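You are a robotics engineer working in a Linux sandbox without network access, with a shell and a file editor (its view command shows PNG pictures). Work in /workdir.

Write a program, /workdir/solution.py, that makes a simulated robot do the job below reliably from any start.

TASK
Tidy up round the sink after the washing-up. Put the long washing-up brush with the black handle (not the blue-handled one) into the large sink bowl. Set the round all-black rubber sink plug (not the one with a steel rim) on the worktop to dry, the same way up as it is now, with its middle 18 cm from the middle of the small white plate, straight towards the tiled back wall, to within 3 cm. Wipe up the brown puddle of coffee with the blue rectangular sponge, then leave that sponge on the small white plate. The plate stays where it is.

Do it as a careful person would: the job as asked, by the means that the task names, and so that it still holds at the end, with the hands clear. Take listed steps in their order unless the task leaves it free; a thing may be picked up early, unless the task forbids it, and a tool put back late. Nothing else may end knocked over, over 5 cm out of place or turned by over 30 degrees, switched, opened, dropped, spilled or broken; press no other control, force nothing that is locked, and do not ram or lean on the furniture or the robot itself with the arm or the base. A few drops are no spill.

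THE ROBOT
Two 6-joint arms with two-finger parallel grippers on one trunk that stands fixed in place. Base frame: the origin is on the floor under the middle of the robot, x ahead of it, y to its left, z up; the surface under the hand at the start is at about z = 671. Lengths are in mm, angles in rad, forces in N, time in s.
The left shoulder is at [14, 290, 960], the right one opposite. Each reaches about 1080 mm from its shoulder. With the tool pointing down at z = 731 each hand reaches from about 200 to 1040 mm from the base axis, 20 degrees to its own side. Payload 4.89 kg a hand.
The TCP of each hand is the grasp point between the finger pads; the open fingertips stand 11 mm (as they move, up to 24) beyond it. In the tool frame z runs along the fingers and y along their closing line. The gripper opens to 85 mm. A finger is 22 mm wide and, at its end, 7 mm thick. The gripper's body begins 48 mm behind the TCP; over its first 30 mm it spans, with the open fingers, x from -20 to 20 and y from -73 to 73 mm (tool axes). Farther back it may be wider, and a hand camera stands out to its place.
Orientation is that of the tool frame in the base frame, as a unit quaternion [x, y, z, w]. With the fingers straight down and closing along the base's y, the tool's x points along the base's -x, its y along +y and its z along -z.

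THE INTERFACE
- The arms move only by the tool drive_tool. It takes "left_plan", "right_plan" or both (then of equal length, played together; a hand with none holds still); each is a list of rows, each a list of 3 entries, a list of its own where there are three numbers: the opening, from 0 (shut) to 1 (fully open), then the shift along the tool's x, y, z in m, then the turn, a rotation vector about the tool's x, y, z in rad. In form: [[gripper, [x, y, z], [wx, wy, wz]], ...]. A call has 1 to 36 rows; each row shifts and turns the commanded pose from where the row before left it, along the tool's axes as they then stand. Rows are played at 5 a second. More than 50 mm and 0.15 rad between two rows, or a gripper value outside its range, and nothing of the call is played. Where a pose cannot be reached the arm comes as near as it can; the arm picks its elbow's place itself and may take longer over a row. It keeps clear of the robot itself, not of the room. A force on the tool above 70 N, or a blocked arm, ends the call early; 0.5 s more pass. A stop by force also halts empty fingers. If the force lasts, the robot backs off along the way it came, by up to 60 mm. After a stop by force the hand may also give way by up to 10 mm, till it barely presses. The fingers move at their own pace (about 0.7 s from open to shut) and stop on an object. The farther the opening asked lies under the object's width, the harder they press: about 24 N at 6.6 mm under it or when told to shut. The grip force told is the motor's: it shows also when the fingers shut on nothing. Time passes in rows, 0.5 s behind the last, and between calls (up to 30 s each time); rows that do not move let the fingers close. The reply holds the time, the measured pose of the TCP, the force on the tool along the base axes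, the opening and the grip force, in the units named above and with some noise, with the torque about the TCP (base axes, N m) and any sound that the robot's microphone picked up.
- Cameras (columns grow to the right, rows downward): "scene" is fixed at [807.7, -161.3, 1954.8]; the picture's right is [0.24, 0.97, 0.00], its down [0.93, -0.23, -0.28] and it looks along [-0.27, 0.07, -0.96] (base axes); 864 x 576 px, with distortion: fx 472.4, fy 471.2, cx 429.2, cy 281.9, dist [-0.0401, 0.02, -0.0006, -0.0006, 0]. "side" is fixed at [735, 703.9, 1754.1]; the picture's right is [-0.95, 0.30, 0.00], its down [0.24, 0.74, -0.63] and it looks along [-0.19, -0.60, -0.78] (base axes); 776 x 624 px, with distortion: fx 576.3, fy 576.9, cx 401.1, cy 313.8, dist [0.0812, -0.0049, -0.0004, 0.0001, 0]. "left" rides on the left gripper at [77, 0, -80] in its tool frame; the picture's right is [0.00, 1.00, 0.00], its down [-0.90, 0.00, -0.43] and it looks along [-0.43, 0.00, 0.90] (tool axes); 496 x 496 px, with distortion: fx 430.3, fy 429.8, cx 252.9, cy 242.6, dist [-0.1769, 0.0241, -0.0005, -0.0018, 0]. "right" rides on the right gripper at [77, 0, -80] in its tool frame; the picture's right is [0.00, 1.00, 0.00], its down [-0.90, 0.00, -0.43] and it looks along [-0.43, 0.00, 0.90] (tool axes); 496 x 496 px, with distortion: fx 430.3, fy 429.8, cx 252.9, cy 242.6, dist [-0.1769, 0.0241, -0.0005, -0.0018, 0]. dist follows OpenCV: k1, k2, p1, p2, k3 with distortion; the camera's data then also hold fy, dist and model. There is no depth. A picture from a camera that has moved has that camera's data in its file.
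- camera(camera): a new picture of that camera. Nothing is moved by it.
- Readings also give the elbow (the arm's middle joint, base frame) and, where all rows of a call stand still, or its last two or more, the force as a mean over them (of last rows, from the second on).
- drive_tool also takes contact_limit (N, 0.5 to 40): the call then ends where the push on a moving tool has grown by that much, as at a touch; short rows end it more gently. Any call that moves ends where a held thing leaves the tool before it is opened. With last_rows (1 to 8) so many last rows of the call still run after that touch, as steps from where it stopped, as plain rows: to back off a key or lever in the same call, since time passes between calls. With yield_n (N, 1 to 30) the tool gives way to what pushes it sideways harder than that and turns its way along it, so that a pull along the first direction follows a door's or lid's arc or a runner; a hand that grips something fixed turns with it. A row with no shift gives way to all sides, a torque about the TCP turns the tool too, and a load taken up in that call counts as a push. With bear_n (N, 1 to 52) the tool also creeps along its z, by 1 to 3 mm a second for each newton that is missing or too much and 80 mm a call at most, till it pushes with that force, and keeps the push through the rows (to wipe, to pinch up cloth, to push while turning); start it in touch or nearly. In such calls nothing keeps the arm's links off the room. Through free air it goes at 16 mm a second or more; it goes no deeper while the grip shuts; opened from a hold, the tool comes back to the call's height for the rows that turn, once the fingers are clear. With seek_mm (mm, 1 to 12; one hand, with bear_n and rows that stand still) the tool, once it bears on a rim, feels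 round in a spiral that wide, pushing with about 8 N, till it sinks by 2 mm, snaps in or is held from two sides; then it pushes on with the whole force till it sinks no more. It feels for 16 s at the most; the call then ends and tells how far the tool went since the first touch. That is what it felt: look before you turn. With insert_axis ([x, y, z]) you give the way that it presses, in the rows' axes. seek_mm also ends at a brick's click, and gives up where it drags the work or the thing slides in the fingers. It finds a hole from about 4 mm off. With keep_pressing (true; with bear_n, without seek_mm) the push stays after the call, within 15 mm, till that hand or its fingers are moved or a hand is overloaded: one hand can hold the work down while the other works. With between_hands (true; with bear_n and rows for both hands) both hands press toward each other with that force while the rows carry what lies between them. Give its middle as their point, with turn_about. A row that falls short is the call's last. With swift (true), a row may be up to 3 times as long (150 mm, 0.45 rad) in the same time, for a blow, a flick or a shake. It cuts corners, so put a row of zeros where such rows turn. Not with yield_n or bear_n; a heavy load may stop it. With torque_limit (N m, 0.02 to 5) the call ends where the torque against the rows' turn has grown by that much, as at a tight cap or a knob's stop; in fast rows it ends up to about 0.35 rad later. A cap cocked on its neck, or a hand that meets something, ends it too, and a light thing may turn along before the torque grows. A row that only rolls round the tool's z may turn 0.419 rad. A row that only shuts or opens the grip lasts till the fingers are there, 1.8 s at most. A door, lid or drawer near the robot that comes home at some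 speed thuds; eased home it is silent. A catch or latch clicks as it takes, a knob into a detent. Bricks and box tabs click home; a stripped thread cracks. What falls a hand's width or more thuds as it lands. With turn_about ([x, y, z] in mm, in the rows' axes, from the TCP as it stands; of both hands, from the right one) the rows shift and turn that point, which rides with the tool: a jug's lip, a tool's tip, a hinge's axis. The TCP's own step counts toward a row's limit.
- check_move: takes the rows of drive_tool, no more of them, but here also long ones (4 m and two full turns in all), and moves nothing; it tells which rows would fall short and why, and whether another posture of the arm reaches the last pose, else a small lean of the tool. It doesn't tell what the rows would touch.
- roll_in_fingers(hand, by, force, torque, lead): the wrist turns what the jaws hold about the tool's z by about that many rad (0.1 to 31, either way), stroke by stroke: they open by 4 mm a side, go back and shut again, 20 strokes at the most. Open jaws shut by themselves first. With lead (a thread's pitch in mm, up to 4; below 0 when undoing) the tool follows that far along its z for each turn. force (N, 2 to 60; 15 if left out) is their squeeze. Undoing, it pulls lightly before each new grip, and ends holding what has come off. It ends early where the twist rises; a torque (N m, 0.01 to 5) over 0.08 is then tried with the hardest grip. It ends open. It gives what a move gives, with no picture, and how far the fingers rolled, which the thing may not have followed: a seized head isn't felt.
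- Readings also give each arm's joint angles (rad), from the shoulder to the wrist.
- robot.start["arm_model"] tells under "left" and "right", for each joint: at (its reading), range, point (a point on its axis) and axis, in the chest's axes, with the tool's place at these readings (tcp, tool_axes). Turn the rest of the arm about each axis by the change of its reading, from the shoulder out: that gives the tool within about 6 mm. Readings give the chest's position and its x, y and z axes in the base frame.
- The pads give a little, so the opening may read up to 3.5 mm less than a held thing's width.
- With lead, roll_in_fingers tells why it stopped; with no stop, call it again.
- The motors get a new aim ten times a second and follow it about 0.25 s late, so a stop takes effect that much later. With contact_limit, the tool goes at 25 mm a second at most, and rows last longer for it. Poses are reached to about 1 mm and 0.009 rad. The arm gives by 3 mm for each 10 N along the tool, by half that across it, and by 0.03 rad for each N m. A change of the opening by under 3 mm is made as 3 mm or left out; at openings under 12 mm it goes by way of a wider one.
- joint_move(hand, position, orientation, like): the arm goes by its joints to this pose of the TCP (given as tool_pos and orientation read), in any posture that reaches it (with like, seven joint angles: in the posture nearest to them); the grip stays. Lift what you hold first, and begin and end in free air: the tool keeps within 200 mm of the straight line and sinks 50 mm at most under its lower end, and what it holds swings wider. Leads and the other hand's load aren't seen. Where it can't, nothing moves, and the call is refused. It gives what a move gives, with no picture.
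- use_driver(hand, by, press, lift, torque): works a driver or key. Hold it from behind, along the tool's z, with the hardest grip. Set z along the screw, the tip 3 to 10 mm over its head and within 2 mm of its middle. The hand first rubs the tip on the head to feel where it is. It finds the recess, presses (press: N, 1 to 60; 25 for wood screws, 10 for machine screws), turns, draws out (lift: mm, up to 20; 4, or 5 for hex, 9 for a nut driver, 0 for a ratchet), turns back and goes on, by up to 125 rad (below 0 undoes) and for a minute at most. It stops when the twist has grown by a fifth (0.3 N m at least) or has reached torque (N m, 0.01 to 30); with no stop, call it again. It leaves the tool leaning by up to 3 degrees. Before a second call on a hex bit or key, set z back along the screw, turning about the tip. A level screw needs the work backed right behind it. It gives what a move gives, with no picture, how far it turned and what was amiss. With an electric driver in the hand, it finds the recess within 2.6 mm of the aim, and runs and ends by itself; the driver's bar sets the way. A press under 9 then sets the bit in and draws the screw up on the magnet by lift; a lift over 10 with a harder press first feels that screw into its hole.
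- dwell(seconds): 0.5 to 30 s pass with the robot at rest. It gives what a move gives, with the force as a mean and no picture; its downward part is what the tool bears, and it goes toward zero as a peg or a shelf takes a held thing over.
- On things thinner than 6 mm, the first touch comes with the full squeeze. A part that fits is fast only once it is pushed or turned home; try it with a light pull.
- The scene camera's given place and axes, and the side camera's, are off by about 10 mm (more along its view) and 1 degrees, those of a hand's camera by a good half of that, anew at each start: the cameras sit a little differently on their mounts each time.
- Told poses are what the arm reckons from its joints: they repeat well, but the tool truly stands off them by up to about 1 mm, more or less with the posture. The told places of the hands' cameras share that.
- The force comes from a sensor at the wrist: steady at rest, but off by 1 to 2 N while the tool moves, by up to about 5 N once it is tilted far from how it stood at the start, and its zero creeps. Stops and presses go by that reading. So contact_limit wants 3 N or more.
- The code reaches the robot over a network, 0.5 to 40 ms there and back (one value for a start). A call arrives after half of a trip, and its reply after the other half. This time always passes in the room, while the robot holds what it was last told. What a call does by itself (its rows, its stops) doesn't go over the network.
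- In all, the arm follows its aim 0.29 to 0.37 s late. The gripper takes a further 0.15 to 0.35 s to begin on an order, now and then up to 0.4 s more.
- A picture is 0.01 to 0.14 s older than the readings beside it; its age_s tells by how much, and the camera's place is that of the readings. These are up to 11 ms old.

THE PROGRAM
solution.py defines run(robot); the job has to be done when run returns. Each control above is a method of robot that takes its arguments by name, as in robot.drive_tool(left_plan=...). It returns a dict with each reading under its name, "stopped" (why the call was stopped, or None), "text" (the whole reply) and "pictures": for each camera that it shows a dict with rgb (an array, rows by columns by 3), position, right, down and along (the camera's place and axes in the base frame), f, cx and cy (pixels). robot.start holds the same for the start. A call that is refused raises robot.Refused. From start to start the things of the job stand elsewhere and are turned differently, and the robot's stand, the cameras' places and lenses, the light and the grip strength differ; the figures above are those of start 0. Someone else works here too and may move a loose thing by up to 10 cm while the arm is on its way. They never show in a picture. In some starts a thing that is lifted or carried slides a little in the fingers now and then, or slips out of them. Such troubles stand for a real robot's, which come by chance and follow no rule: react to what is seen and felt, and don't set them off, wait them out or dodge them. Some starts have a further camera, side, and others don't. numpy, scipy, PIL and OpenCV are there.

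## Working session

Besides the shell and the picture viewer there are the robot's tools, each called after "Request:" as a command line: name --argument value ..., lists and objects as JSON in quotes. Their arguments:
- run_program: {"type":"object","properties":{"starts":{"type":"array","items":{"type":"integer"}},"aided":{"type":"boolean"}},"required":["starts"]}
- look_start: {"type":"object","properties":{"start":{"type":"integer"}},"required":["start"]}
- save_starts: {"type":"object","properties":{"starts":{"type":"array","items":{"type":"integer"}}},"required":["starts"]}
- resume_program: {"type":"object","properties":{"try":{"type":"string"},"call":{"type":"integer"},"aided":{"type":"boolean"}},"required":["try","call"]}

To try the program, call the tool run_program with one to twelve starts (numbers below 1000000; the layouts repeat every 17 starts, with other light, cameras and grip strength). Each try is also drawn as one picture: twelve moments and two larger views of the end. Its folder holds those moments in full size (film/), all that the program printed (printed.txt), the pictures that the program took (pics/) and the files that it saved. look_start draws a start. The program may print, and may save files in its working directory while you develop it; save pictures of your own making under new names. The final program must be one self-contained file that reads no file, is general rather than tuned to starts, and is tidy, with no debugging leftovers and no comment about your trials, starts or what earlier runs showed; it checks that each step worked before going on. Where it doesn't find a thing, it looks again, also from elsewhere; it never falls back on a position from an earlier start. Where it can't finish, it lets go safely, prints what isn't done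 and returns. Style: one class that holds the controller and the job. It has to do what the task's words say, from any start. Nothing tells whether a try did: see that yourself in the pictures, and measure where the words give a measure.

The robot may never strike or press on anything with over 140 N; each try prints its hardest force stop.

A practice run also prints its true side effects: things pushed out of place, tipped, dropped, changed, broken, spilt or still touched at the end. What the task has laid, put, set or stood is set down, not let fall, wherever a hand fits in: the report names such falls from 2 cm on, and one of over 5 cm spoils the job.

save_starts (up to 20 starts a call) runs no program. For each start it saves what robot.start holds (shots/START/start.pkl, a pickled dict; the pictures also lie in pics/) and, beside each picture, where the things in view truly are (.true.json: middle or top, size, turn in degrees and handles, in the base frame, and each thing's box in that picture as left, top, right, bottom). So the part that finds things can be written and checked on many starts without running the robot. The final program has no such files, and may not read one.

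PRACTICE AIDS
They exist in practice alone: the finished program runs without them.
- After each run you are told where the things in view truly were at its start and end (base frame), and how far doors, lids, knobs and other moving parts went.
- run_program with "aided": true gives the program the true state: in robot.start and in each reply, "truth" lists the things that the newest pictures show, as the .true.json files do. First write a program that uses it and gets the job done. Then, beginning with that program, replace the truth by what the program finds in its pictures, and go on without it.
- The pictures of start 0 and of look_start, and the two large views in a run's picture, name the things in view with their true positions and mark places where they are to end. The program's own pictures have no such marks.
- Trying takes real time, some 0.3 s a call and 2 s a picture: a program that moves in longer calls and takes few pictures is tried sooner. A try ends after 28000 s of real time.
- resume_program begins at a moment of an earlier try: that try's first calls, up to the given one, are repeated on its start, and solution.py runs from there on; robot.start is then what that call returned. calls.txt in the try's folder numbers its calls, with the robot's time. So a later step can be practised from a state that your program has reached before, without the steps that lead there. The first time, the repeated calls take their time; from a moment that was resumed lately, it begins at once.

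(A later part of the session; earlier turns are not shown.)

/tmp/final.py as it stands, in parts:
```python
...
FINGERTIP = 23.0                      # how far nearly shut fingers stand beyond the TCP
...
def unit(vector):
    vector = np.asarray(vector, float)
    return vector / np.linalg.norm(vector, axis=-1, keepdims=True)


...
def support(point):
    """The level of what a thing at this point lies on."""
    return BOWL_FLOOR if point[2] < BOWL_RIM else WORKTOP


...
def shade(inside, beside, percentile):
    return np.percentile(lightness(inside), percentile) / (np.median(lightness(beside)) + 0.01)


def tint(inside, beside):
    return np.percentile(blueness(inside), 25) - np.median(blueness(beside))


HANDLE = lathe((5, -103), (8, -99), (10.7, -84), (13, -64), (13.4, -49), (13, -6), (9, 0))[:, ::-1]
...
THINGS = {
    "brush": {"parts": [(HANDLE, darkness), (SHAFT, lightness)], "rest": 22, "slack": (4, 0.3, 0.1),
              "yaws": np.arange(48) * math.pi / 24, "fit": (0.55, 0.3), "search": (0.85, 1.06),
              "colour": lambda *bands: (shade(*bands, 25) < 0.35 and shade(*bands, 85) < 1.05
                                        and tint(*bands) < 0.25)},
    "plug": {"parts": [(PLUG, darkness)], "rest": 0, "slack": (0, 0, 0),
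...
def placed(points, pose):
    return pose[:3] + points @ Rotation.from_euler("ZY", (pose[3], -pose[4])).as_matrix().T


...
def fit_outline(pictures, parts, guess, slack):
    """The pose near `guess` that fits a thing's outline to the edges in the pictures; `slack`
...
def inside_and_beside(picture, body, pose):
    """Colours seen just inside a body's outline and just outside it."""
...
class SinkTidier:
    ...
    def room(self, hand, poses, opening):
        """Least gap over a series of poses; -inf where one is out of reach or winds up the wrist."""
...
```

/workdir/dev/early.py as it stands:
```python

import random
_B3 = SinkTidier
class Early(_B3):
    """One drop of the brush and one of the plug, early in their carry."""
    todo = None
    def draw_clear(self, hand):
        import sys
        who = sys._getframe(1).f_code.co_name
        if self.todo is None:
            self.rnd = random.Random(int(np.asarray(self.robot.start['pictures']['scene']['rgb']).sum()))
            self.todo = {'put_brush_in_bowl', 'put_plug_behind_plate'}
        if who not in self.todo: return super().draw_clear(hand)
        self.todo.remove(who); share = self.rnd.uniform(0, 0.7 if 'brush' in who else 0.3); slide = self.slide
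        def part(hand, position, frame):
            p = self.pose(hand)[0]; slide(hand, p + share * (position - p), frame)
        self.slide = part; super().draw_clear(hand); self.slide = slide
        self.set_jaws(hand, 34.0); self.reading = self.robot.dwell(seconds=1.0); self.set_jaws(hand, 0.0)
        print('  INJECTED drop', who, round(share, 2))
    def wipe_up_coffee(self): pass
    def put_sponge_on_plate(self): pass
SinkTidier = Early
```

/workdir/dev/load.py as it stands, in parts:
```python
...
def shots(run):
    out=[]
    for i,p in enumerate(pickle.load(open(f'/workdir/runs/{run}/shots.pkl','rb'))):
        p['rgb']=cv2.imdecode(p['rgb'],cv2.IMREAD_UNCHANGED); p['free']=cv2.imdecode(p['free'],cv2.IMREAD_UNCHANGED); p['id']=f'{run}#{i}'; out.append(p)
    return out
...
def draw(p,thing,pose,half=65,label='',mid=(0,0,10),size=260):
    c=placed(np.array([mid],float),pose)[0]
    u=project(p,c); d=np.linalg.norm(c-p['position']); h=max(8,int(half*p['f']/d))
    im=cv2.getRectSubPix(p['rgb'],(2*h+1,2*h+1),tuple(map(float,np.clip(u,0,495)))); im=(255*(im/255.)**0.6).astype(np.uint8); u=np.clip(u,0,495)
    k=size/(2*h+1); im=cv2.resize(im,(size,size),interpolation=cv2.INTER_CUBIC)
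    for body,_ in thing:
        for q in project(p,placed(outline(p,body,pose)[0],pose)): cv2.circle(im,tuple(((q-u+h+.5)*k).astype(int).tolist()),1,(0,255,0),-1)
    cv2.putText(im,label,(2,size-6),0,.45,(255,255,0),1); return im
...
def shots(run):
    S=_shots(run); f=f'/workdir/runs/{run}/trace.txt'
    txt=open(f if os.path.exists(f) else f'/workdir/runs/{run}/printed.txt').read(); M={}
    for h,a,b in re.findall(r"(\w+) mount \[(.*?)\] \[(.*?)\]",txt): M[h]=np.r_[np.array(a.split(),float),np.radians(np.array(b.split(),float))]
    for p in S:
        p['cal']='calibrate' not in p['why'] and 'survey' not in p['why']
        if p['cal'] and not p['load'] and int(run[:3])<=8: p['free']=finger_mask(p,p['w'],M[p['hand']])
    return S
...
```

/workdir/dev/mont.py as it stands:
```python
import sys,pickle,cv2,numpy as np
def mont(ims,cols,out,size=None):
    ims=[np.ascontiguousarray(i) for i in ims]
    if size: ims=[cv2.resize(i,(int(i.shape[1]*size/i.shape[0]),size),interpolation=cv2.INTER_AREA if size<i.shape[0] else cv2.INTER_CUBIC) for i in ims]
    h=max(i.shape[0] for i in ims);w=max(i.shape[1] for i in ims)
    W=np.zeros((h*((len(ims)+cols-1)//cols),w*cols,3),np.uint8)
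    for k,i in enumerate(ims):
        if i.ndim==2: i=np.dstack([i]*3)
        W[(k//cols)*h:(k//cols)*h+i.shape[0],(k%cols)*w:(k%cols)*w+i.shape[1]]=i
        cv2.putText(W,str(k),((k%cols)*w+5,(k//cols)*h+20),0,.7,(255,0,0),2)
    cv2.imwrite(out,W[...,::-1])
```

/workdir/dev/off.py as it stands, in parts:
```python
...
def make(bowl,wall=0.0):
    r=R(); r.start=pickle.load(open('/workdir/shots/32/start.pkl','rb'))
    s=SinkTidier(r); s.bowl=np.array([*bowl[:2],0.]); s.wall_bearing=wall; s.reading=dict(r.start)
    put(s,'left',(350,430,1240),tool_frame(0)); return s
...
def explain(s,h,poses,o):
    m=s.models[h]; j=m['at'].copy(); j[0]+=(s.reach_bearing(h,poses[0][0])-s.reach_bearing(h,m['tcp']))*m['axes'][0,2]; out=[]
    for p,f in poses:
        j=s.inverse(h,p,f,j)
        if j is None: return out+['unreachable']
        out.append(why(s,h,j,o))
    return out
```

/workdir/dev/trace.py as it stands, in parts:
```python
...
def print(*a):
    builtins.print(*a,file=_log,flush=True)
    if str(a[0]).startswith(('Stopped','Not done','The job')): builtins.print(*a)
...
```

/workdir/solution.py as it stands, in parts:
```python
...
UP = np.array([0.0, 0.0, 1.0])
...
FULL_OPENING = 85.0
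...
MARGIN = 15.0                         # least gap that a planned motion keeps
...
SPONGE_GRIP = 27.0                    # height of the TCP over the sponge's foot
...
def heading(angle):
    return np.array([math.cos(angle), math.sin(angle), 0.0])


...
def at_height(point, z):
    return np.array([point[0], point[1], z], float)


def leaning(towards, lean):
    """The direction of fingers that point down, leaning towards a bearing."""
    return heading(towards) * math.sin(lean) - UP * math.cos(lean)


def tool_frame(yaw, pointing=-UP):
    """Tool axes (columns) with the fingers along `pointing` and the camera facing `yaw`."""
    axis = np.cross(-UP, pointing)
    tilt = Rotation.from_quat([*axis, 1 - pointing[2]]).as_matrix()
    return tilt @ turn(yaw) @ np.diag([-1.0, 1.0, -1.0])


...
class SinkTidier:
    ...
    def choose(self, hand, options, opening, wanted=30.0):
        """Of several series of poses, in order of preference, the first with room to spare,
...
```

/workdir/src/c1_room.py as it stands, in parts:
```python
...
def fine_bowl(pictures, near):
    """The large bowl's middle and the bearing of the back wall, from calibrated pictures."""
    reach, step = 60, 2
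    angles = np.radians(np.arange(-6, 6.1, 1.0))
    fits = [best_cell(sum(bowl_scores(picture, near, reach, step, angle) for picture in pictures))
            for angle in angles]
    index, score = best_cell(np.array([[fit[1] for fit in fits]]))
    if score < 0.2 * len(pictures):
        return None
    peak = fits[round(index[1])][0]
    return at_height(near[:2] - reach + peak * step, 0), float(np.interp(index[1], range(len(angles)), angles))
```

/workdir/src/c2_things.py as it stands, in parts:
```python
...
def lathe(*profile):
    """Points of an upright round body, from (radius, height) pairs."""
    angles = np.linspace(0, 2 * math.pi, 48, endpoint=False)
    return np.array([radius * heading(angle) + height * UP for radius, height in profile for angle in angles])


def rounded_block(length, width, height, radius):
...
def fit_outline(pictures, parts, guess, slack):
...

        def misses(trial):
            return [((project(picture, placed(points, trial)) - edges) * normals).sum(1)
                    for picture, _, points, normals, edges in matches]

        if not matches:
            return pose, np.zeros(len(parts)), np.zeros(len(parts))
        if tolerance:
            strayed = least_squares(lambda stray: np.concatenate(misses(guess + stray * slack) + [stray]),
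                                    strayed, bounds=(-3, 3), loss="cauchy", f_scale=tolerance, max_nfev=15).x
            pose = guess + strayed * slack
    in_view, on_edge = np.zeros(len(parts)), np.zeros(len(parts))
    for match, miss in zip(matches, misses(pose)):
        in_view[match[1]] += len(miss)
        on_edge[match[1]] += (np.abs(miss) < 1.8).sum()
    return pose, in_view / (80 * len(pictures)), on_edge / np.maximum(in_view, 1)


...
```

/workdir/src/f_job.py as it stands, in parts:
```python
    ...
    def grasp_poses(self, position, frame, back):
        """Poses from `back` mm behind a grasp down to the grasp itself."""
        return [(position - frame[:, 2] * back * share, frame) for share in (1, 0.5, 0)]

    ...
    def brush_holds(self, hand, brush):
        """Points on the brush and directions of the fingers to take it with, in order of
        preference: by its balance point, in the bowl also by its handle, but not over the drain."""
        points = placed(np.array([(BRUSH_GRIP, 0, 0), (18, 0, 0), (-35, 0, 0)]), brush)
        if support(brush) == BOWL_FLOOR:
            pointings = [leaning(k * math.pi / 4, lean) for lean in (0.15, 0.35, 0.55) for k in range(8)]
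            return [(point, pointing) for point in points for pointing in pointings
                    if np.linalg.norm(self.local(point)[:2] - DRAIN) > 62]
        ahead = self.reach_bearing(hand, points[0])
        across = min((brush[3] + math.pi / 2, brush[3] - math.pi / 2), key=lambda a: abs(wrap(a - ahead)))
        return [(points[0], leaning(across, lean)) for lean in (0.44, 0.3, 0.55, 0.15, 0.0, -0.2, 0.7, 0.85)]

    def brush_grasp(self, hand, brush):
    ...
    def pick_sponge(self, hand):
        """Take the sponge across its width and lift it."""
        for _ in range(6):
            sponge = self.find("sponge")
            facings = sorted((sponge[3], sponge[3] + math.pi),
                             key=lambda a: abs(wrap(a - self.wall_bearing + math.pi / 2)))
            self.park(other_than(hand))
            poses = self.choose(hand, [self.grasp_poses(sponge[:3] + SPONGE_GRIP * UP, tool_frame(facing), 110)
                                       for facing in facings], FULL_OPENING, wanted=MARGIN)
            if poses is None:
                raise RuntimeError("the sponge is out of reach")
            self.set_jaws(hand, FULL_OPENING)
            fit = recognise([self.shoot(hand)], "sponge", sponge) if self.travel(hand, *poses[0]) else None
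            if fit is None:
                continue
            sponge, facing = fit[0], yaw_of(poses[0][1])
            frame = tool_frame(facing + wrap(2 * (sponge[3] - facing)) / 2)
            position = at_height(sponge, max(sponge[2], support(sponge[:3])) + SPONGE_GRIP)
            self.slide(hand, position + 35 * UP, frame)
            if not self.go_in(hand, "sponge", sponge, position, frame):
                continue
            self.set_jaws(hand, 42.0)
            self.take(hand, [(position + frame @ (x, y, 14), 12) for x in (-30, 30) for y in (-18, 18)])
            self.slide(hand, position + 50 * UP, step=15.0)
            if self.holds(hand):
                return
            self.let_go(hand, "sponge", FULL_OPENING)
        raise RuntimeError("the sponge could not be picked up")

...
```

```bash
cd /workdir && python - <<'E'
def rep(p,a,b):
    s=open(p).read(); assert s.count(a)==1,(p,a,s.count(a)); open(p,'w').write(s.replace(a,b))
rep('src/c1_room.py','''    peak = fits[round(index[1])][0]
    return at_height(near[:2] - reach + peak * step, 0), float(np.interp(index[1], range(len(angles)), angles))
''','''    middle = near[:2] - reach + fits[round(index[1])][0] * step
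    return at_height(middle, 0), float(np.interp(index[1], range(len(angles)), angles))
''')
rep('src/c2_things.py','''    return np.array([radius * heading(angle) + height * UP for radius, height in profile for angle in angles])
''','''    return np.array([radius * heading(angle) + height * UP
                     for radius, height in profile for angle in angles])
''')
rep('src/c2_things.py','''            strayed = least_squares(lambda stray: np.concatenate(misses(guess + stray * slack) + [stray]),
                                    strayed, bounds=(-3, 3), loss="cauchy", f_scale=tolerance, max_nfev=15).x
''','''            strayed = least_squares(
                lambda stray: np.concatenate(misses(guess + stray * slack) + [stray]),
                strayed, bounds=(-3, 3), loss="cauchy", f_scale=tolerance, max_nfev=15).x
''')
rep('src/f_job.py','''        return [(points[0], leaning(across, lean)) for lean in (0.44, 0.3, 0.55, 0.15, 0.0, -0.2, 0.7, 0.85)]
''','''        leans = (0.44, 0.3, 0.55, 0.15, 0.0, -0.2, 0.7, 0.85)
        return [(points[0], leaning(across, lean)) for lean in leans]
''')
rep('src/f_job.py','''            poses = self.choose(hand, [self.grasp_poses(sponge[:3] + SPONGE_GRIP * UP, tool_frame(facing), 110)
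                                       for facing in facings], FULL_OPENING, wanted=MARGIN)
''','''            options = [self.grasp_poses(sponge[:3] + SPONGE_GRIP * UP, tool_frame(facing), 110)
                       for facing in facings]
            poses = self.choose(hand, options, FULL_OPENING, wanted=MARGIN)
''')
E
cat src/*.py dev/trace.py dev/early.py > solution.py; python -c "import ast;ast.parse(open('solution.py').read())"
```

```text
(no output)
```

Request:
run_program --starts '[17,32,22,23]' --aided true

```text
start 17: the program ran to its end; ended at 173 s after 87 calls; force stops 0; side effects: dish brush was dropped, not set down; dish brush was let fall 6 cm into its place; picture: runs/022_start17/film.png
truly, at the start (base frame, mm): dish brush middle [883.0, -188.0, 937.0], turned -90.0 degrees; large sink bowl top [550.0, -316.0, 667.0], turned -90.0 degrees; rubber stopper middle [895.0, -389.0, 924.0], turned -90.0 degrees; left worktop top [550.0, 320.0, 910.0], turned -90.0 degrees; blue sponge middle [380.0, 0.0, 923.0]; side plate top [451.0, 221.0, 916.0], turned -90.0 degrees; side plate middle [451.0, 221.0, 920.0], turned -90.0 degrees; tap spout middle [765.0, -543.0, 1259.0], turned to 0.0 degrees (shut -42.0, open 42.0); lid middle [814.0, -36.0, 1039.0], turned -50.0 degrees; tap lever middle [844.0, -594.0, 1027.0], turned to 0.0 degrees (shut 0.0, open 28.0); tap heat control middle [845.0, -588.0, 997.0], turned to 0.0 degrees (shut 0.0, open 60.0); rinse aid bottle middle [814.0, -36.0, 977.0], turned -50.0 degrees
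truly, at the end (base frame, mm): dish brush middle [901.0, -173.0, 938.0], turned -79.0 degrees; large sink bowl top [550.0, -316.0, 667.0], turned -90.0 degrees; rubber stopper middle [632.0, 220.0, 924.0], turned -15.0 degrees; left worktop top [550.0, 320.0, 910.0], turned -90.0 degrees; blue sponge middle [380.0, 0.0, 923.0]; side plate top [451.0, 221.0, 916.0], turned -90.0 degrees; side plate middle [451.0, 221.0, 920.0], turned -90.0 degrees
truly, parts that move: tap spout turns from -42 (shut) to 42 (open) degrees: 0 at the start, 0 to 0 on the way, 0 at the end; tap lever turns from 0 (shut) to 28 (open) degrees: 0 at the start, 0 to 0 on the way, 0 at the end; tap heat control turns from 0 (shut) to 60 (open) degrees: 0 at the start, 0 to 0 on the way, 0 at the end; top drawer slides from 0 (shut) to 477 (open) mm: 0 at the start, 0 to 0 on the way, 0 at the end; second drawer slides from 0 (shut) to 477 (open) mm: 0 at the start, 0 to 0 on the way, 0 at the end
Not done: put the brush into the large bowl (the brush is out of reach).

start 32: the program ran to its end; ended at 246 s after 127 calls; force stops 0; side effects: none; picture: runs/022_start32/film.png
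truly, at the start (base frame, mm): dish brush middle [883.0, -88.0, 937.0], turned -90.0 degrees; large sink bowl top [550.0, -216.0, 667.0], turned -90.0 degrees; rubber stopper middle [895.0, -289.0, 924.0], turned -90.0 degrees; left worktop top [550.0, 420.0, 910.0], turned -90.0 degrees; blue sponge middle [380.0, 100.0, 923.0]; side plate top [508.0, 480.0, 916.0], turned -90.0 degrees; side plate middle [508.0, 480.0, 920.0], turned -90.0 degrees; lid middle [814.0, 64.0, 1039.0], turned -50.0 degrees; tap spout middle [765.0, -442.0, 1259.0], turned to 0.0 degrees (shut -42.0, open 42.0)
truly, at the end (base frame, mm): dish brush middle [534.0, -198.0, 691.0], turned 48.0 degrees; large sink bowl top [550.0, -216.0, 667.0], turned -90.0 degrees; rubber stopper middle [690.0, 479.0, 924.0], turned -156.0 degrees; left worktop top [550.0, 420.0, 910.0], turned -90.0 degrees; blue sponge middle [380.0, 100.0, 923.0]; side plate top [508.0, 480.0, 916.0], turned -90.0 degrees; side plate middle [508.0, 480.0, 920.0], turned -90.0 degrees; tap spout middle [765.0, -442.0, 1259.0], turned to 0.0 degrees (shut -42.0, open 42.0)
truly, parts that move: tap spout turns from -42 (shut) to 42 (open) degrees: 0 at the start, 0 to 0 on the way, 0 at the end; top drawer slides from 0 (shut) to 477 (open) mm: 0 at the start, 0 to 0 on the way, 0 at the end; tap lever turns from 0 (shut) to 28 (open) degrees: 0 at the start, 0 to 0 on the way, 0 at the end; tap heat control turns from 0 (shut) to 60 (open) degrees: 0 at the start, 0 to 0 on the way, 0 at the end; left sink cupboard door turns from 0 (shut) to 108 (open) degrees: 0 at the start, 0 to 0 on the way, 0 at the end; second drawer slides from 0 (shut) to 477 (open) mm: 0 at the start, 0 to 0 on the way, 0 at the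 end
The job is done.

start 22: the program ran to its end; ended at 254 s after 129 calls; force stops 0; side effects: none; picture: runs/022_start22/film.png
truly, at the start (base frame, mm): dish brush middle [883.0, -138.0, 937.0], turned -90.0 degrees; large sink bowl top [550.0, -266.0, 667.0], turned -90.0 degrees; rubber stopper middle [895.0, -339.0, 924.0], turned -90.0 degrees; left worktop top [550.0, 370.0, 910.0], turned -90.0 degrees; blue sponge middle [380.0, 50.0, 923.0]; side plate top [456.0, 438.0, 916.0], turned -90.0 degrees; side plate middle [456.0, 438.0, 920.0], turned -90.0 degrees; tap spout middle [765.0, -493.0, 1259.0], turned to 0.0 degrees (shut -42.0, open 42.0); lid middle [814.0, 14.0, 1039.0], turned -50.0 degrees; kitchen roll middle [860.0, 570.0, 1025.0], turned -90.0 degrees; rinse aid bottle middle [814.0, 14.0, 977.0], turned -50.0 degrees
truly, at the end (base frame, mm): dish brush middle [572.0, -256.0, 691.0], turned -104.0 degrees; large sink bowl top [550.0, -266.0, 667.0], turned -90.0 degrees; rubber stopper middle [637.0, 436.0, 924.0], turned -168.0 degrees; left worktop top [550.0, 370.0, 910.0], turned -90.0 degrees; blue sponge middle [380.0, 50.0, 923.0]; side plate top [456.0, 438.0, 916.0], turned -90.0 degrees; side plate middle [456.0, 438.0, 920.0], turned -90.0 degrees; tap spout middle [765.0, -493.0, 1259.0], turned to 0.0 degrees (shut -42.0, open 42.0)
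truly, parts that move: tap spout turns from -42 (shut) to 42 (open) degrees: 0 at the start, 0 to 0 on the way, 0 at the end; tap lever turns from 0 (shut) to 28 (open) degrees: 0 at the start, 0 to 0 on the way, 0 at the end; tap heat control turns from 0 (shut) to 60 (open) degrees: 0 at the start, 0 to 0 on the way, 0 at the end
The job is done.

start 23: the program ran to its end; ended at 240 s after 121 calls; force stops 0; side effects: none; picture: runs/022_start23/film.png
truly, at the start (base frame, mm): dish brush middle [883.0, -88.0, 937.0], turned -90.0 degrees; large sink bowl top [550.0, -216.0, 667.0], turned -90.0 degrees; rubber stopper middle [895.0, -289.0, 924.0], turned -90.0 degrees; left worktop top [550.0, 420.0, 910.0], turned -90.0 degrees; blue sponge middle [380.0, 100.0, 923.0]; side plate top [488.0, 559.0, 916.0], turned -90.0 degrees; lid middle [814.0, 64.0, 1039.0], turned -50.0 degrees; rinse aid bottle middle [814.0, 64.0, 977.0], turned -50.0 degrees; tap spout middle [765.0, -442.0, 1259.0], turned to 0.0 degrees (shut -42.0, open 42.0); brush dish middle [871.0, 30.0, 922.0], turned -90.0 degrees; side plate middle [488.0, 559.0, 920.0], turned -90.0 degrees; straw brush middle [907.0, -76.0, 913.0], turned -87.0 degrees
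truly, at the end (base frame, mm): dish brush middle [573.0, -214.0, 685.0], turned -83.0 degrees; large sink bowl top [550.0, -216.0, 667.0], turned -90.0 degrees; rubber stopper middle [668.0, 557.0, 924.0], turned 91.0 degrees; left worktop top [550.0, 420.0, 910.0], turned -90.0 degrees; blue sponge middle [380.0, 100.0, 923.0]; side plate top [488.0, 559.0, 916.0], turned -90.0 degrees; side plate middle [488.0, 559.0, 920.0], turned -90.0 degrees; tap spout middle [765.0, -442.0, 1259.0], turned to 0.0 degrees (shut -42.0, open 42.0)
truly, parts that move: tap spout turns from -42 (shut) to 42 (open) degrees: 0 at the start, 0 to 0 on the way, 0 at the end; top drawer slides from 0 (shut) to 477 (open) mm: 0 at the start, 0 to 0 on the way, 0 at the end; tap lever turns from 0 (shut) to 28 (open) degrees: 0 at the start, 0 to 0 on the way, 0 at the end; tap heat control turns from 0 (shut) to 60 (open) degrees: 0 at the start, 0 to 0 on the way, 0 at the end; second drawer slides from 0 (shut) to 477 (open) mm: 0 at the start, 0 to 0 on the way, 0 at the end
The job is done.
```

```bash
cd /workdir && sed -n 44,90p runs/022_start17/trace.txt | cut -c1-190
```

```text
  58.6 r n=12 to [ 870 -192  951] err [ 0.4 -0.  -0.1] yaw 103 w 36.3 0.0 F [-0.9, -0.6, -0.5] gap 23 {'contact_limit': 5}  
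  jaws right 0.0 -> 12.9 29.5
  61.8 r n=5 to [ 867 -193 1009] err [-0.1 -0.7 -0.5] yaw 103 w 12.9 29.6 F [0.0, -0.3, -1.4] gap -11   
   TRUTH dish brush [879.0, -190.0, 995.0] -90.0 1 [967.0, 1022.0] t 61.8
  63.1 r n=1 to [ 863 -198 1010] err [-0.2  0.4 -0.3] yaw 103 w 12.9 30.0 F [-0.1, -0.9, -1.5] gap -10   
   TRUTH dish brush [876.0, -195.0, 996.0] -90.0 1 [969.0, 1024.0] t 63.1
  jaws right 34.0 -> 34.4 0.0
  jaws right 0.0 -> 0.0 21.7
  INJECTED drop put_brush_in_bowl 0.08
  jaws right 45.0 -> 45.1 0.0
  jaws right 85.0 -> 85.1 0.1
  76.6 r n=27 to [ 768 -214 1200] err [-0.4 -0.1 -0.3] yaw 0 w 85.1 0.0 F [-0.3, 0.4, 0.2] gap 103   
   TRUTH dish brush [901.0, -173.0, 938.0] -79.0 107 [871.0, 1004.0] t 76.6
  shot 14 right ['look', 'find']
  FOUND brush [ 9.0776e+02 -2.3000e+02  9.3543e+02  1.4400e+00  4.0000e-02]
  TROUBLE put_brush_in_bowl the brush is out of reach
  82.0 r n=11 to [ 390 -300 1210] err [ 0.  -1.2 -0.4] yaw 0 w 85.1 0.2 F [0.8, -0.3, 0.7] gap 274   
  85.1 r n=12 to [ 812 -243 1225] err [-0.5  2.1  0.1] yaw 0 w 85.1 0.0 F [-0.2, -0.2, 0.7] gap 81   
  shot 15 right ['look', 'find']
  FOUND brush [ 9.0387e+02 -2.2992e+02  9.4263e+02  1.4600e+00  4.0000e-02]
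  TROUBLE put_brush_in_bowl the brush is out of reach
  90.6 r n=12 to [ 390 -300 1210] err [ 0.4 -0.3 -1.1] yaw 0 w 85.1 0.0 F [1.0, -0.3, 0.0] gap 274   
  92.3 l n=5 to [ 424  327 1213] err [-0.2 -0.3 -0.5] yaw 0 w 85.1 0.0 F [-0.1, 0.2, 0.4] gap 302   
  shot 16 left ['look', 'find']
  FOUND plate [450.76 219.88 910.    -0.     0.  ]
  94.3 l n=5 to [ 350  430 1240] err [-0.6 -0.2  0.3] yaw 0 w 85.1 0.0 F [1.0, -1.1, 0.0] gap 330   
  97.2 r n=11 to [ 772 -359 1200] err [-0.5 -1.5 -1.7] yaw 0 w 85.1 0.1 F [0.2, -0.7, -0.1] gap 32   
  shot 17 right ['look', 'find']
  FOUND plug [ 894.57 -389.33  910.     -0.     -0.  ]
  102.3 r n=19 to [ 823 -344 1038] err [-0.2  0.3  0.4] yaw 58 w 85.1 0.0 F [-1.2, -0.1, 0.6] gap 38   
  shot 18 right ['close_in_on_plug', 'pick_plug']
  FIT close_in_on_plug plug ([894.2, -389.09, 910.0, -0.0, -0.0], 0.88)
  jaws right 28.0 -> 27.8 0.1
  105.5 r n=3 to [ 842 -356  973] err [ 0.1 -0.5 -0.1] yaw 58 w 27.8 0.0 F [-1.0, -0.3, 0.9] gap 41   
  shot 19 right ['is_at', 'go_in']
  FIT is_at plug ([894.48, -389.25, 910.0, 0.0, 0.0], 0.56)
  108.2 r n=9 to [ 857 -365  942] err [ 0.6 -0.5 -0.5] yaw 58 w 27.8 0.0 F [-1.0, 0.2, 0.7] gap 27 {'contact_limit': 5}  
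  jaws right 0.0 -> 14.1 30.4
  111.0 r n=4 to [ 852 -363  987] err [-0.1 -0.5  0.6] yaw 58 w 14.1 28.9 F [-1.2, 0.2, -0.3] gap 11   
   TRUTH rubber stopper [890.0, -387.0, 970.0] -91.0 1 [955.0, 984.0] t 111.0
  112.3 r n=1 to [ 846 -362  989] err [0.2 0.4 0.3] yaw 58 w 14.1 29.7 F [-0.6, -0.5, -0.3] gap 17   
   TRUTH rubber stopper [884.0, -385.0, 972.0] -91.0 1 [958.0, 987.0] t 112.3
  jaws right 34.0 -> 34.0 0.0
  jaws right 0.0 -> 0.0 23.3
  INJECTED drop put_plug_behind_plate 0.08
  jaws right 28.0 -> 28.1 0.1
  jaws right 85.0 -> 84.7 0.1
```

```bash
cd /workdir && cat > /tmp/t10.py <<'E'
exec(open('/workdir/dev/off.py').read())
for bowl,br in (((630.1,-313.6),[907.8,-230,935.4,1.44,0.04]),((630.1,-313.6),[903.9,-230,942.6,1.46,0.04])):
    s=make(bowl); br=np.array(br,float); print(bowl)
    axis = placed(np.array([1.0, 0, 0]), br) - br[:3]
    for g in (58,18,-35):
        point=placed(np.array([g,0,0.]),br); row=[]
        for lean in (0.55,0.7,0.78,0.85,0.93,1.0):
            pointing=leaning(br[3]-math.pi/2,lean); best=(-99,)
            for facing in (br[3],br[3]+math.pi):
                closing = unit(np.cross(pointing, axis)); closing *= np.sign(closing @ tool_frame(facing, pointing)[:, 1])
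                frame = np.c_[np.cross(closing, pointing), closing, pointing]
                lowest = point[2] + FINGERTIP * pointing[2] - 25 * abs(closing[2]); rise = max(0.0, support(point) + 4 - lowest)
                P=s.grasp_poses(point + pointing * rise / pointing[2], frame, 90)
                best=max(best,(round(s.room('right',P,36.)),explain(s,'right',P,36.)[-1]))
            row.append(best)
        print(g,row)
E
python /tmp/t10.py; python - <<'E'
exec(open('/workdir/dev/load.py').read())
S=shots('022_start17'); S2=shots('022_start32')
ims=[cv2.cvtColor(S[i]['rgb'],cv2.COLOR_RGB2BGR) for i in (14,15)]+[cv2.cvtColor(S2[14]['rgb'],cv2.COLOR_RGB2BGR)]
cv2.imwrite('/workdir/dev/z.png',np.hstack(ims))
E
sed -n 50,85p runs/022_start32/trace.txt | cut -c1-170
```

```text
(630.1, -313.6)
58 [(-14, [((4, 32), -14), ((2, 32), 14)]), (-1, [((4, 32), -1), ((2, 33), 23)]), (7, [((4, 32), 7), ((0, 31), 24)]), (13, [((4, 32), 13), ((0, 30), 22)]), (19, [((0, 30), 19), ((4, 32), 21)]), (16, [((0, 30), 16), ((0, 29), 16)])]
18 [(-8, [((4, 32), -8), ((2, 32), 20)]), (6, [((4, 32), 6), ((0, 31), 25)]), (13, [((4, 32), 13), ((0, 31), 24)]), (20, [((4, 32), 20), ((0, 30), 22)]), (19, [((0, 33), 19), ((0, 34), 22)]), (16, [((0, 33), 16), ((0, 34), 21)])]
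-35 [(0, [((4, 32), 0), ((0, 31), 26)]), (14, [((4, 32), 14), ((0, 31), 25)]), (22, [((4, 32), 22), ((0, 31), 24)]), (23, [((0, 34), 23), ((0, 33), 24)]), (22, [((0, 33), 22), ((0, 34), 22)]), (20, [((0, 33), 20), ((0, 34), 21)])]
(630.1, -313.6)
58 [(-13, [((4, 32), -13), ((2, 32), 14)]), (-2, [((4, 32), -2), ((2, 33), 22)]), (5, [((4, 32), 5), ((0, 31), 24)]), (10, [((4, 32), 10), ((0, 30), 22)]), (17, [((4, 32), 17), ((0, 30), 19)]), (16, [((0, 30), 16), ((0, 29), 16)])]
18 [(-8, [((4, 32), -8), ((2, 32), 20)]), (4, [((4, 32), 4), ((0, 31), 25)]), (11, [((4, 32), 11), ((0, 31), 24)]), (16, [((4, 32), 16), ((0, 30), 22)]), (19, [((0, 33), 19), ((0, 34), 22)]), (16, [((0, 33), 16), ((0, 34), 21)])]
-35 [(-2, [((4, 32), -2), ((0, 31), 26)]), (11, [((4, 32), 11), ((0, 31), 25)]), (18, [((4, 32), 18), ((0, 31), 24)]), (23, [((0, 33), 23), ((0, 34), 23)]), (20, [((0, 33), 20), ((0, 34), 22)]), (17, [((0, 33), 17), ((0, 34), 21)])]
  jaws right 34.0 -> 34.6 0.1
  jaws right 0.0 -> 0.0 21.8
  INJECTED drop put_brush_in_bowl 0.54
  jaws right 45.0 -> 44.8 0.0
  jaws right 85.0 -> 84.8 0.0
  72.6 r n=20 to [ 744 -140 1200] err [-0.3 -0.1  0.5] yaw 0 w 84.8 0.0 F [0.0, 0.5, 0.1] gap 71   
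   TRUTH dish brush [612.0, -300.0, 688.0] 5.0 1 [659.0, 717.0] t 72.6
  shot 14 right ['look', 'find']
  75.8 r n=4 to [ 739 -195 1271] err [ 0.3  0.1 -0. ] yaw 0 w 84.8 0.0 F [-0.6, 0.4, 0.2] gap 93   
  shot 15 right ['look', 'find']
  80.2 r n=9 to [ 570 -213 1048] err [ 0.5 -0.3  0. ] yaw 0 w 84.8 0.0 F [0.5, -0.6, 0.6] gap 105   
  shot 16 right ['look', 'find']
  84.8 l n=12 to [ 701  207 1290] err [-0.4  0.2  1.2] yaw 0 w 85.1 0.0 F [-0.6, -0.4, 0.2] gap 173   
  shot 17 left ['look', 'find']
  89.7 r n=10 to [ 330 -213 1290] err [-0.1  1.  -0.1] yaw 0 w 84.8 0.0 F [0.4, 0.0, -0.1] gap 332   
  shot 18 right ['look', 'find']
  FOUND brush [ 6.6527e+02 -2.8387e+02  6.9082e+02  3.5200e+00  1.9000e-01]
  jaws right 48.0 -> 48.0 0.0
  97.8 r n=17 to [ 611 -264  751] err [-0.6 -0.9 -0.4] yaw 19 w 48.0 0.0 F [2.1, -2.1, -0.2] gap 69   
  102.1 r n=20 to [ 611 -306  683] err [ 0.3  7.1 12.3] yaw 19 w 47.7 0.0 F [2.1, -1.5, 1.9] gap 14 {'contact_limit': 4} STOP stopped in row 19 (right hand): the force on
  102.9 r n=1 to [ 612 -297  698] err [-0.7 -0.3 -0.5] yaw 19 w 48.0 0.0 F [2.0, -1.5, 1.1] gap 16   
  jaws right 0.0 -> 12.5 26.9
  105.9 r n=5 to [ 611 -293  755] err [ 0.2 -0.6  0. ] yaw 19 w 12.5 26.7 F [2.2, -1.4, -1.4] gap 38   
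   TRUTH dish brush [610.0, -284.0, 747.0] -5.0 4 [713.0, 781.0] t 105.9
  109.4 r n=14 to [ 565 -218 1000] err [-0.3  0.5  0.2] yaw 75 w 12.5 26.7 F [0.6, -0.4, -0.5] gap 82   
   TRUTH dish brush [554.0, -212.0, 998.0] 53.0 35 [937.0, 1058.0] t 109.4
  111.6 r n=8 to [ 564 -218  777] err [-0.1  0.7  0.2] yaw 75 w 12.5 26.9 F [0.2, 0.1, -0.3] gap 49   
   TRUTH dish brush [554.0, -211.0, 775.0] 53.0 35 [715.0, 835.0] t 111.6
  116.8 r n=26 to [ 564 -218  677] err [ 0.9  0.7 17. ] yaw 75 w 12.5 26.5 F [1.3, 0.1, 0.3] gap -27 {'contact_limit': 4} STOP stopped in row 24 (right hand): the force o
   TRUTH dish brush [554.0, -212.0, 692.0] 54.0 38 [617.0, 767.0] t 116.8
  jaws right 45.0 -> 45.1 0.1
  119.3 r n=3 to [ 565 -217  764] err [-0.5 -0.4  0.2] yaw 75 w 45.1 0.1 F [0.6, -1.1, 0.0] gap 59   
   TRUTH dish brush [546.0, -209.0, 691.0] 49.0 2 [662.0, 719.0] t 119.3
  jaws right 85.0 -> 85.1 0.1
  123.8 r n=12 to [ 504 -217 1048] err [-0.2 -0.4  0.1] yaw 0 w 85.1 0.0 F [0.5, 0.0, 0.1] gap 164   
  shot 19 right ['look', 'find']
```

View /workdir/dev/z.png

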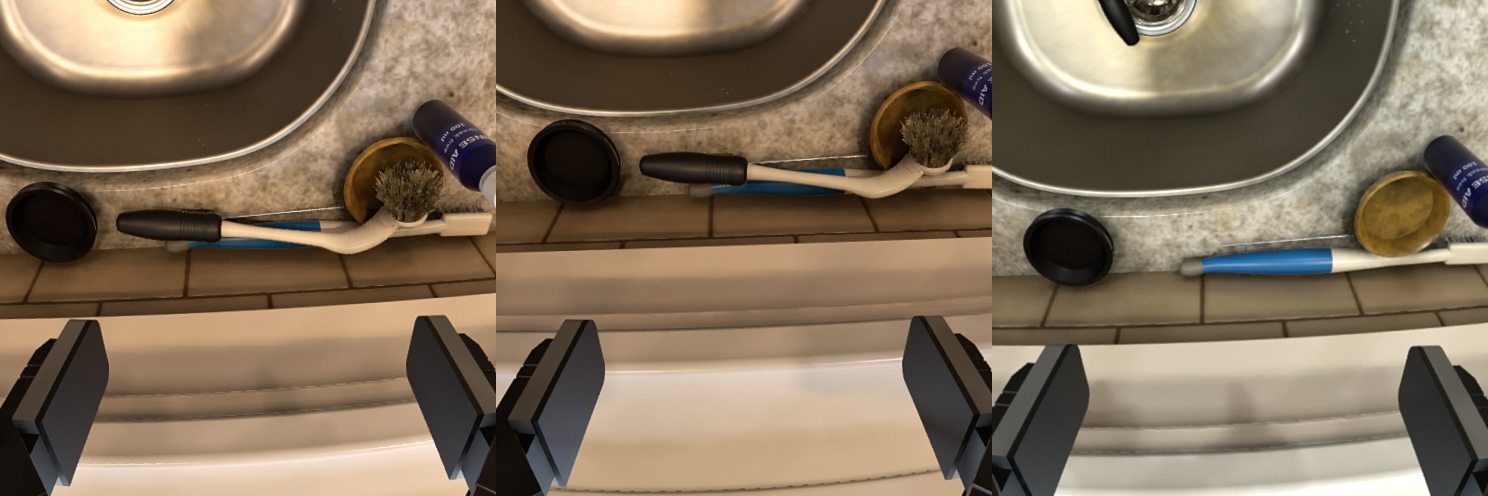

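```bash
cd /workdir && sed -i 's/leans = (0.44, 0.3, 0.55, 0.15, 0.0, -0.2, 0.7, 0.85)/leans = (0.44, 0.3, 0.55, 0.15, 0.0, -0.2, 0.68, 0.8, 0.92)/' src/f_job.py && cat src/*.py dev/trace.py dev/early.py > solution.py && cat >> solution.py <<'E'
Early.put_plug_behind_plate = lambda self: None
E
```

```text
(no output)
```

Request:
run_program --starts '[17,19,21]' --aided true

```text
start 17: the program ran to its end; ended at 366 s after 176 calls; force stops 0; side effects: dish brush was dropped, not set down; dish brush was let fall 6 cm into its place; picture: runs/023_start17/film.png
truly, at the start (base frame, mm): dish brush middle [883.0, -188.0, 937.0], turned -90.0 degrees; large sink bowl top [550.0, -316.0, 667.0], turned -90.0 degrees; rubber stopper middle [895.0, -389.0, 924.0], turned -90.0 degrees; left worktop top [550.0, 320.0, 910.0], turned -90.0 degrees; blue sponge middle [380.0, 0.0, 923.0]; side plate top [451.0, 221.0, 916.0], turned -90.0 degrees; side plate middle [451.0, 221.0, 920.0], turned -90.0 degrees; tap spout middle [765.0, -543.0, 1259.0], turned to 0.0 degrees (shut -42.0, open 42.0); lid middle [814.0, -36.0, 1039.0], turned -50.0 degrees; tap lever middle [844.0, -594.0, 1027.0], turned to 0.0 degrees (shut 0.0, open 28.0); tap heat control middle [845.0, -588.0, 997.0], turned to 0.0 degrees (shut 0.0, open 60.0); rinse aid bottle middle [814.0, -36.0, 977.0], turned -50.0 degrees
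truly, at the end (base frame, mm): dish brush middle [898.0, -178.0, 937.0], turned -77.0 degrees; large sink bowl top [550.0, -316.0, 667.0], turned -90.0 degrees; rubber stopper middle [895.0, -389.0, 924.0], turned -90.0 degrees; left worktop top [550.0, 320.0, 910.0], turned -90.0 degrees; blue sponge middle [380.0, 0.0, 923.0]; side plate top [451.0, 221.0, 916.0], turned -90.0 degrees; side plate middle [451.0, 221.0, 920.0], turned -90.0 degrees; tap spout middle [765.0, -543.0, 1259.0], turned to 0.0 degrees (shut -42.0, open 42.0)
truly, parts that move: tap spout turns from -42 (shut) to 42 (open) degrees: 0 at the start, 0 to 0 on the way, 0 at the end; tap lever turns from 0 (shut) to 28 (open) degrees: 0 at the start, 0 to 0 on the way, 0 at the end; tap heat control turns from 0 (shut) to 60 (open) degrees: 0 at the start, 0 to 0 on the way, 0 at the end; top drawer slides from 0 (shut) to 477 (open) mm: 0 at the start, 0 to 0 on the way, 0 at the end
Not done: put the brush into the large bowl (the brush could not be picked up and kept hold of).

start 19: the program ran to its end; ended at 119 s after 63 calls; force stops 0; side effects: none; picture: runs/023_start19/film.png
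truly, at the start (base frame, mm): dish brush middle [833.0, -138.0, 937.0], turned -90.0 degrees; large sink bowl top [500.0, -266.0, 667.0], turned -90.0 degrees; rubber stopper middle [845.0, -339.0, 924.0], turned -90.0 degrees; left worktop top [500.0, 370.0, 910.0], turned -90.0 degrees; blue sponge middle [330.0, 50.0, 923.0]; side plate top [435.0, 317.0, 916.0], turned -90.0 degrees; side plate middle [435.0, 317.0, 920.0], turned -90.0 degrees; lid middle [764.0, 14.0, 1039.0], turned -50.0 degrees; tap spout middle [715.0, -493.0, 1259.0], turned to 0.0 degrees (shut -42.0, open 42.0); rinse aid bottle middle [764.0, 14.0, 977.0], turned -50.0 degrees; kitchen roll middle [810.0, 570.0, 1025.0], turned -90.0 degrees; brush dish middle [821.0, -20.0, 922.0], turned -90.0 degrees; tap lever middle [794.0, -544.0, 1027.0], turned to 0.0 degrees (shut 0.0, open 28.0); tap heat control middle [795.0, -538.0, 997.0], turned to 0.0 degrees (shut 0.0, open 60.0); straw brush middle [857.0, -127.0, 913.0], turned -87.0 degrees
truly, at the end (base frame, mm): dish brush middle [516.0, -255.0, 691.0], turned -101.0 degrees; large sink bowl top [500.0, -266.0, 667.0], turned -90.0 degrees; rubber stopper middle [845.0, -339.0, 924.0], turned -90.0 degrees; left worktop top [500.0, 370.0, 910.0], turned -90.0 degrees; blue sponge middle [330.0, 50.0, 923.0]; side plate top [435.0, 317.0, 916.0], turned -90.0 degrees; side plate middle [435.0, 317.0, 920.0], turned -90.0 degrees; tap spout middle [715.0, -493.0, 1259.0], turned to 0.0 degrees (shut -42.0, open 42.0)
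truly, parts that move: tap spout turns from -42 (shut) to 42 (open) degrees: 0 at the start, 0 to 0 on the way, 0 at the end; tap lever turns from 0 (shut) to 28 (open) degrees: 0 at the start, 0 to 0 on the way, 0 at the end; tap heat control turns from 0 (shut) to 60 (open) degrees: 0 at the start, 0 to 0 on the way, 0 at the end
The job is done.

start 21: the program ran to its end; ended at 125 s after 60 calls; force stops 0; side effects: none; picture: runs/023_start21/film.png
truly, at the start (base frame, mm): dish brush middle [883.0, -138.0, 937.0], turned -90.0 degrees; large sink bowl top [550.0, -266.0, 667.0], turned -90.0 degrees; rubber stopper middle [895.0, -339.0, 924.0], turned -90.0 degrees; left worktop top [550.0, 370.0, 910.0], turned -90.0 degrees; blue sponge middle [380.0, 50.0, 923.0]; side plate top [506.0, 431.0, 916.0], turned -90.0 degrees; side plate middle [506.0, 431.0, 920.0], turned -90.0 degrees; kitchen roll middle [860.0, 570.0, 1025.0], turned -90.0 degrees; lid middle [814.0, 14.0, 1039.0], turned -50.0 degrees; rinse aid bottle middle [814.0, 14.0, 977.0], turned -50.0 degrees
truly, at the end (base frame, mm): dish brush middle [577.0, -249.0, 691.0], turned -94.0 degrees; large sink bowl top [550.0, -266.0, 667.0], turned -90.0 degrees; rubber stopper middle [895.0, -339.0, 924.0], turned -90.0 degrees; left worktop top [550.0, 370.0, 910.0], turned -90.0 degrees; blue sponge middle [380.0, 50.0, 923.0]; side plate top [506.0, 431.0, 916.0], turned -90.0 degrees; side plate middle [506.0, 431.0, 920.0], turned -90.0 degrees; tap spout middle [765.0, -492.0, 1259.0], turned to 0.0 degrees (shut -42.0, open 42.0)
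truly, parts that move: tap spout turns from -42 (shut) to 42 (open) degrees: 0 at the start, 0 to 0 on the way, 0 at the end; tap lever turns from 0 (shut) to 28 (open) degrees: 0 at the start, 0 to 0 on the way, 0 at the end; tap heat control turns from 0 (shut) to 60 (open) degrees: 0 at the start, 0 to 0 on the way, 0 at the end
The job is done.
```

```bash
cd /workdir && sed -n 50,110p runs/023_start17/trace.txt | cut -c1-170
```

```text
  jaws right 34.0 -> 34.4 0.0
  jaws right 0.0 -> 0.0 22.2
  INJECTED drop put_brush_in_bowl 0.08
  jaws right 45.0 -> 45.1 0.0
  jaws right 85.0 -> 85.1 0.0
  75.7 r n=26 to [ 767 -213 1200] err [-1.   0.8 -0.3] yaw 0 w 85.1 0.0 F [0.1, -0.7, 0.2] gap 104   
   TRUTH dish brush [898.0, -178.0, 937.0] -77.0 108 [871.0, 1004.0] t 75.7
  shot 14 right ['look', 'find']
  FOUND brush [ 9.0294e+02 -2.3482e+02  9.4106e+02  1.4600e+00  1.0000e-02]
  82.8 r n=20 to [ 759 -200 1017] err [-0.6 -0.1  0.4] yaw 83 w 85.1 0.0 F [-1.2, -0.8, -0.5] gap 114   
  shot 15 right ['measure_brush', 'pick_brush']
  84.1 r n=3 to [ 810 -206 1014] err [ 0.2  0.6 -0.1] yaw 83 w 85.1 0.0 F [-1.7, -0.8, -1.2] gap 71   
  shot 16 right ['measure_brush', 'pick_brush']
  FIT measure_brush brush None
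  jaws right 36.0 -> 35.5 0.0
  jaws right 85.0 -> 85.1 0.0
  92.4 r n=20 to [ 807 -247 1231] err [-0.2 -0.6 -0.3] yaw 0 w 85.1 0.0 F [0.1, -0.5, 0.6] gap 84   
  shot 17 right ['look', 'find']
  FOUND brush [ 9.0854e+02 -2.3491e+02  9.3185e+02  1.4700e+00 -3.0000e-02]
  99.6 r n=20 to [ 750 -201 1017] err [1.5 0.8 0.4] yaw 85 w 85.1 0.1 F [-0.8, -0.8, -1.0] gap 115   
  shot 18 right ['measure_brush', 'pick_brush']
  100.9 r n=3 to [ 800 -205 1014] err [-0.3  0.3  0.2] yaw 85 w 85.1 0.0 F [-1.5, -1.1, 0.0] gap 80   
  shot 19 right ['measure_brush', 'pick_brush']
  FIT measure_brush brush None
  jaws right 36.0 -> 35.9 0.0
  jaws right 85.0 -> 85.1 0.0
  109.7 r n=20 to [ 812 -247 1222] err [ 0.3  0.6 -0.3] yaw 0 w 85.1 0.1 F [-0.1, 0.0, 0.5] gap 80   
  shot 20 right ['look', 'find']
  FOUND brush [ 9.0325e+02 -2.3521e+02  9.4219e+02  1.5100e+00  6.0000e-02]
  116.9 r n=20 to [ 763 -207 1017] err [-0.6 -0.1  0.1] yaw 84 w 85.1 0.0 F [-1.6, -1.0, 0.1] gap 115   
  shot 21 right ['measure_brush', 'pick_brush']
  118.3 r n=3 to [ 814 -212 1014] err [ 0.2 -0.3 -0.3] yaw 84 w 85.1 0.0 F [-1.7, -1.0, -1.1] gap 67   
  shot 22 right ['measure_brush', 'pick_brush']
  FIT measure_brush brush None
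  jaws right 36.0 -> 36.3 0.0
  jaws right 85.0 -> 85.1 0.1
  127.0 r n=20 to [ 807 -248 1232] err [-1.2 -0.3 -0. ] yaw 0 w 85.1 0.0 F [0.8, -0.3, 0.6] gap 85   
  shot 23 right ['look', 'find']
  FOUND brush [ 9.0223e+02 -2.3495e+02  9.4400e+02  1.5200e+00  7.0000e-02]
  134.3 r n=20 to [ 765 -207 1017] err [-0.5  0.5  0.2] yaw 84 w 85.1 0.0 F [-1.2, -1.0, -0.8] gap 114   
  shot 24 right ['measure_brush', 'pick_brush']
  135.6 r n=3 to [ 816 -213 1015] err [ 0.4 -0.2 -0.2] yaw 84 w 85.1 0.0 F [-1.3, -0.5, -1.0] gap 66   
  shot 25 right ['measure_brush', 'pick_brush']
  FIT measure_brush brush None
  jaws right 36.0 -> 35.9 0.1
  jaws right 85.0 -> 85.1 0.1
  143.9 r n=20 to [ 806 -248 1234] err [-0.1 -1.2 -0.4] yaw 0 w 85.1 0.1 F [-0.3, 0.1, 0.3] gap 86   
  shot 26 right ['look', 'find']
  FOUND brush [ 9.0470e+02 -2.3476e+02  9.3883e+02  1.5100e+00  5.0000e-02]
  151.1 r n=20 to [ 760 -206 1017] err [0.5 0.4 0.8] yaw 84 w 85.1 0.1 F [-0.6, -0.9, -0.7] gap 117   
  shot 27 right ['measure_brush', 'pick_brush']
  152.4 r n=3 to [ 811 -211 1014] err [ 0.2 -0.2 -0.4] yaw 84 w 85.1 0.1 F [-0.9, -1.4, -0.8] gap 70   
  shot 28 right ['measure_brush', 'pick_brush']
  FIT measure_brush brush None
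  jaws right 36.0 -> 36.3 0.1
  jaws right 85.0 -> 85.1 0.1
  160.7 r n=20 to [ 809 -247 1229] err [-1.2  0.6  0.6] yaw 0 w 85.1 0.0 F [0.2, -0.3, 0.3] gap 84   
  shot 29 right ['look', 'find']
  FOUND brush [ 9.0826e+02 -2.3473e+02  9.3222e+02  1.4700e+00 -1.0000e-02]
  168.1 r n=20 to [ 751 -201 1017] err [ 0.6 -0.7 -0.5] yaw 85 w 85.1 0.1 F [-0.8, -0.9, -1.0] gap 116   
  shot 30 right ['measure_brush', 'pick_brush']
```

```bash
cd /workdir && python - <<'E'
exec(open('/workdir/dev/load.py').read())
S=shots('023_start17')
g=np.array([902.94,-234.82,941.06,1.46,0.01]); P=[S[15],S[16]]
for sh in [(0,0,0),(4,4,0),(4,-4,0),(-4,4,0),(-4,-4,0),(0,0,15),(0,0,-12)]:
    pose,iv,oe=fit_outline(P,THINGS['brush']['parts'],g+np.r_[sh,0,0],np.array([20,20,15,.3,.2]))
    b=inside_and_beside(P[-1],HANDLE,pose)
    print(pose.round(2),iv.round(2),oe.round(2),round(shade(*b,25),2),round(shade(*b,85),2),round(tint(*b),2))
    if not any(sh): p0=pose
ims=[cv2.cvtColor(draw(p,THINGS['brush']['parts'],p0,half=130,size=496,mid=(0,0,0)),cv2.COLOR_RGB2BGR) for p in P]+[cv2.cvtColor(P[1]['rgb'],cv2.COLOR_RGB2BGR)]
cv2.imwrite('/workdir/dev/z.png',np.hstack(ims))
E
```

```text
[ 9.0306e+02 -2.3428e+02  9.3682e+02  1.5500e+00  1.7000e-01] [0.75 1.  ] [0.44 0.91] 0.29 1.18 0.14
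[ 9.0317e+02 -2.3437e+02  9.3677e+02  1.5400e+00  1.6000e-01] [0.74 1.  ] [0.45 0.91] 0.29 1.17 0.15
[ 9.0378e+02 -2.3427e+02  9.3637e+02  1.5500e+00  1.7000e-01] [0.75 1.  ] [0.45 0.92] 0.3 1.19 0.15
[ 9.0334e+02 -2.3449e+02  9.3662e+02  1.5300e+00  1.5000e-01] [0.74 1.  ] [0.45 0.92] 0.29 1.14 0.14
[ 9.0373e+02 -2.3424e+02  9.3640e+02  1.5500e+00  1.6000e-01] [0.75 1.  ] [0.45 0.92] 0.3 1.2 0.15
[ 9.2979e+02 -2.3127e+02  9.2673e+02  1.7900e+00  1.5000e-01] [0.88 1.  ] [0.31 0.29] 0.53 1.08 -0.18
[ 9.0310e+02 -2.3435e+02  9.3679e+02  1.5400e+00  1.6000e-01] [0.74 1.  ] [0.45 0.92] 0.29 1.19 0.14
```

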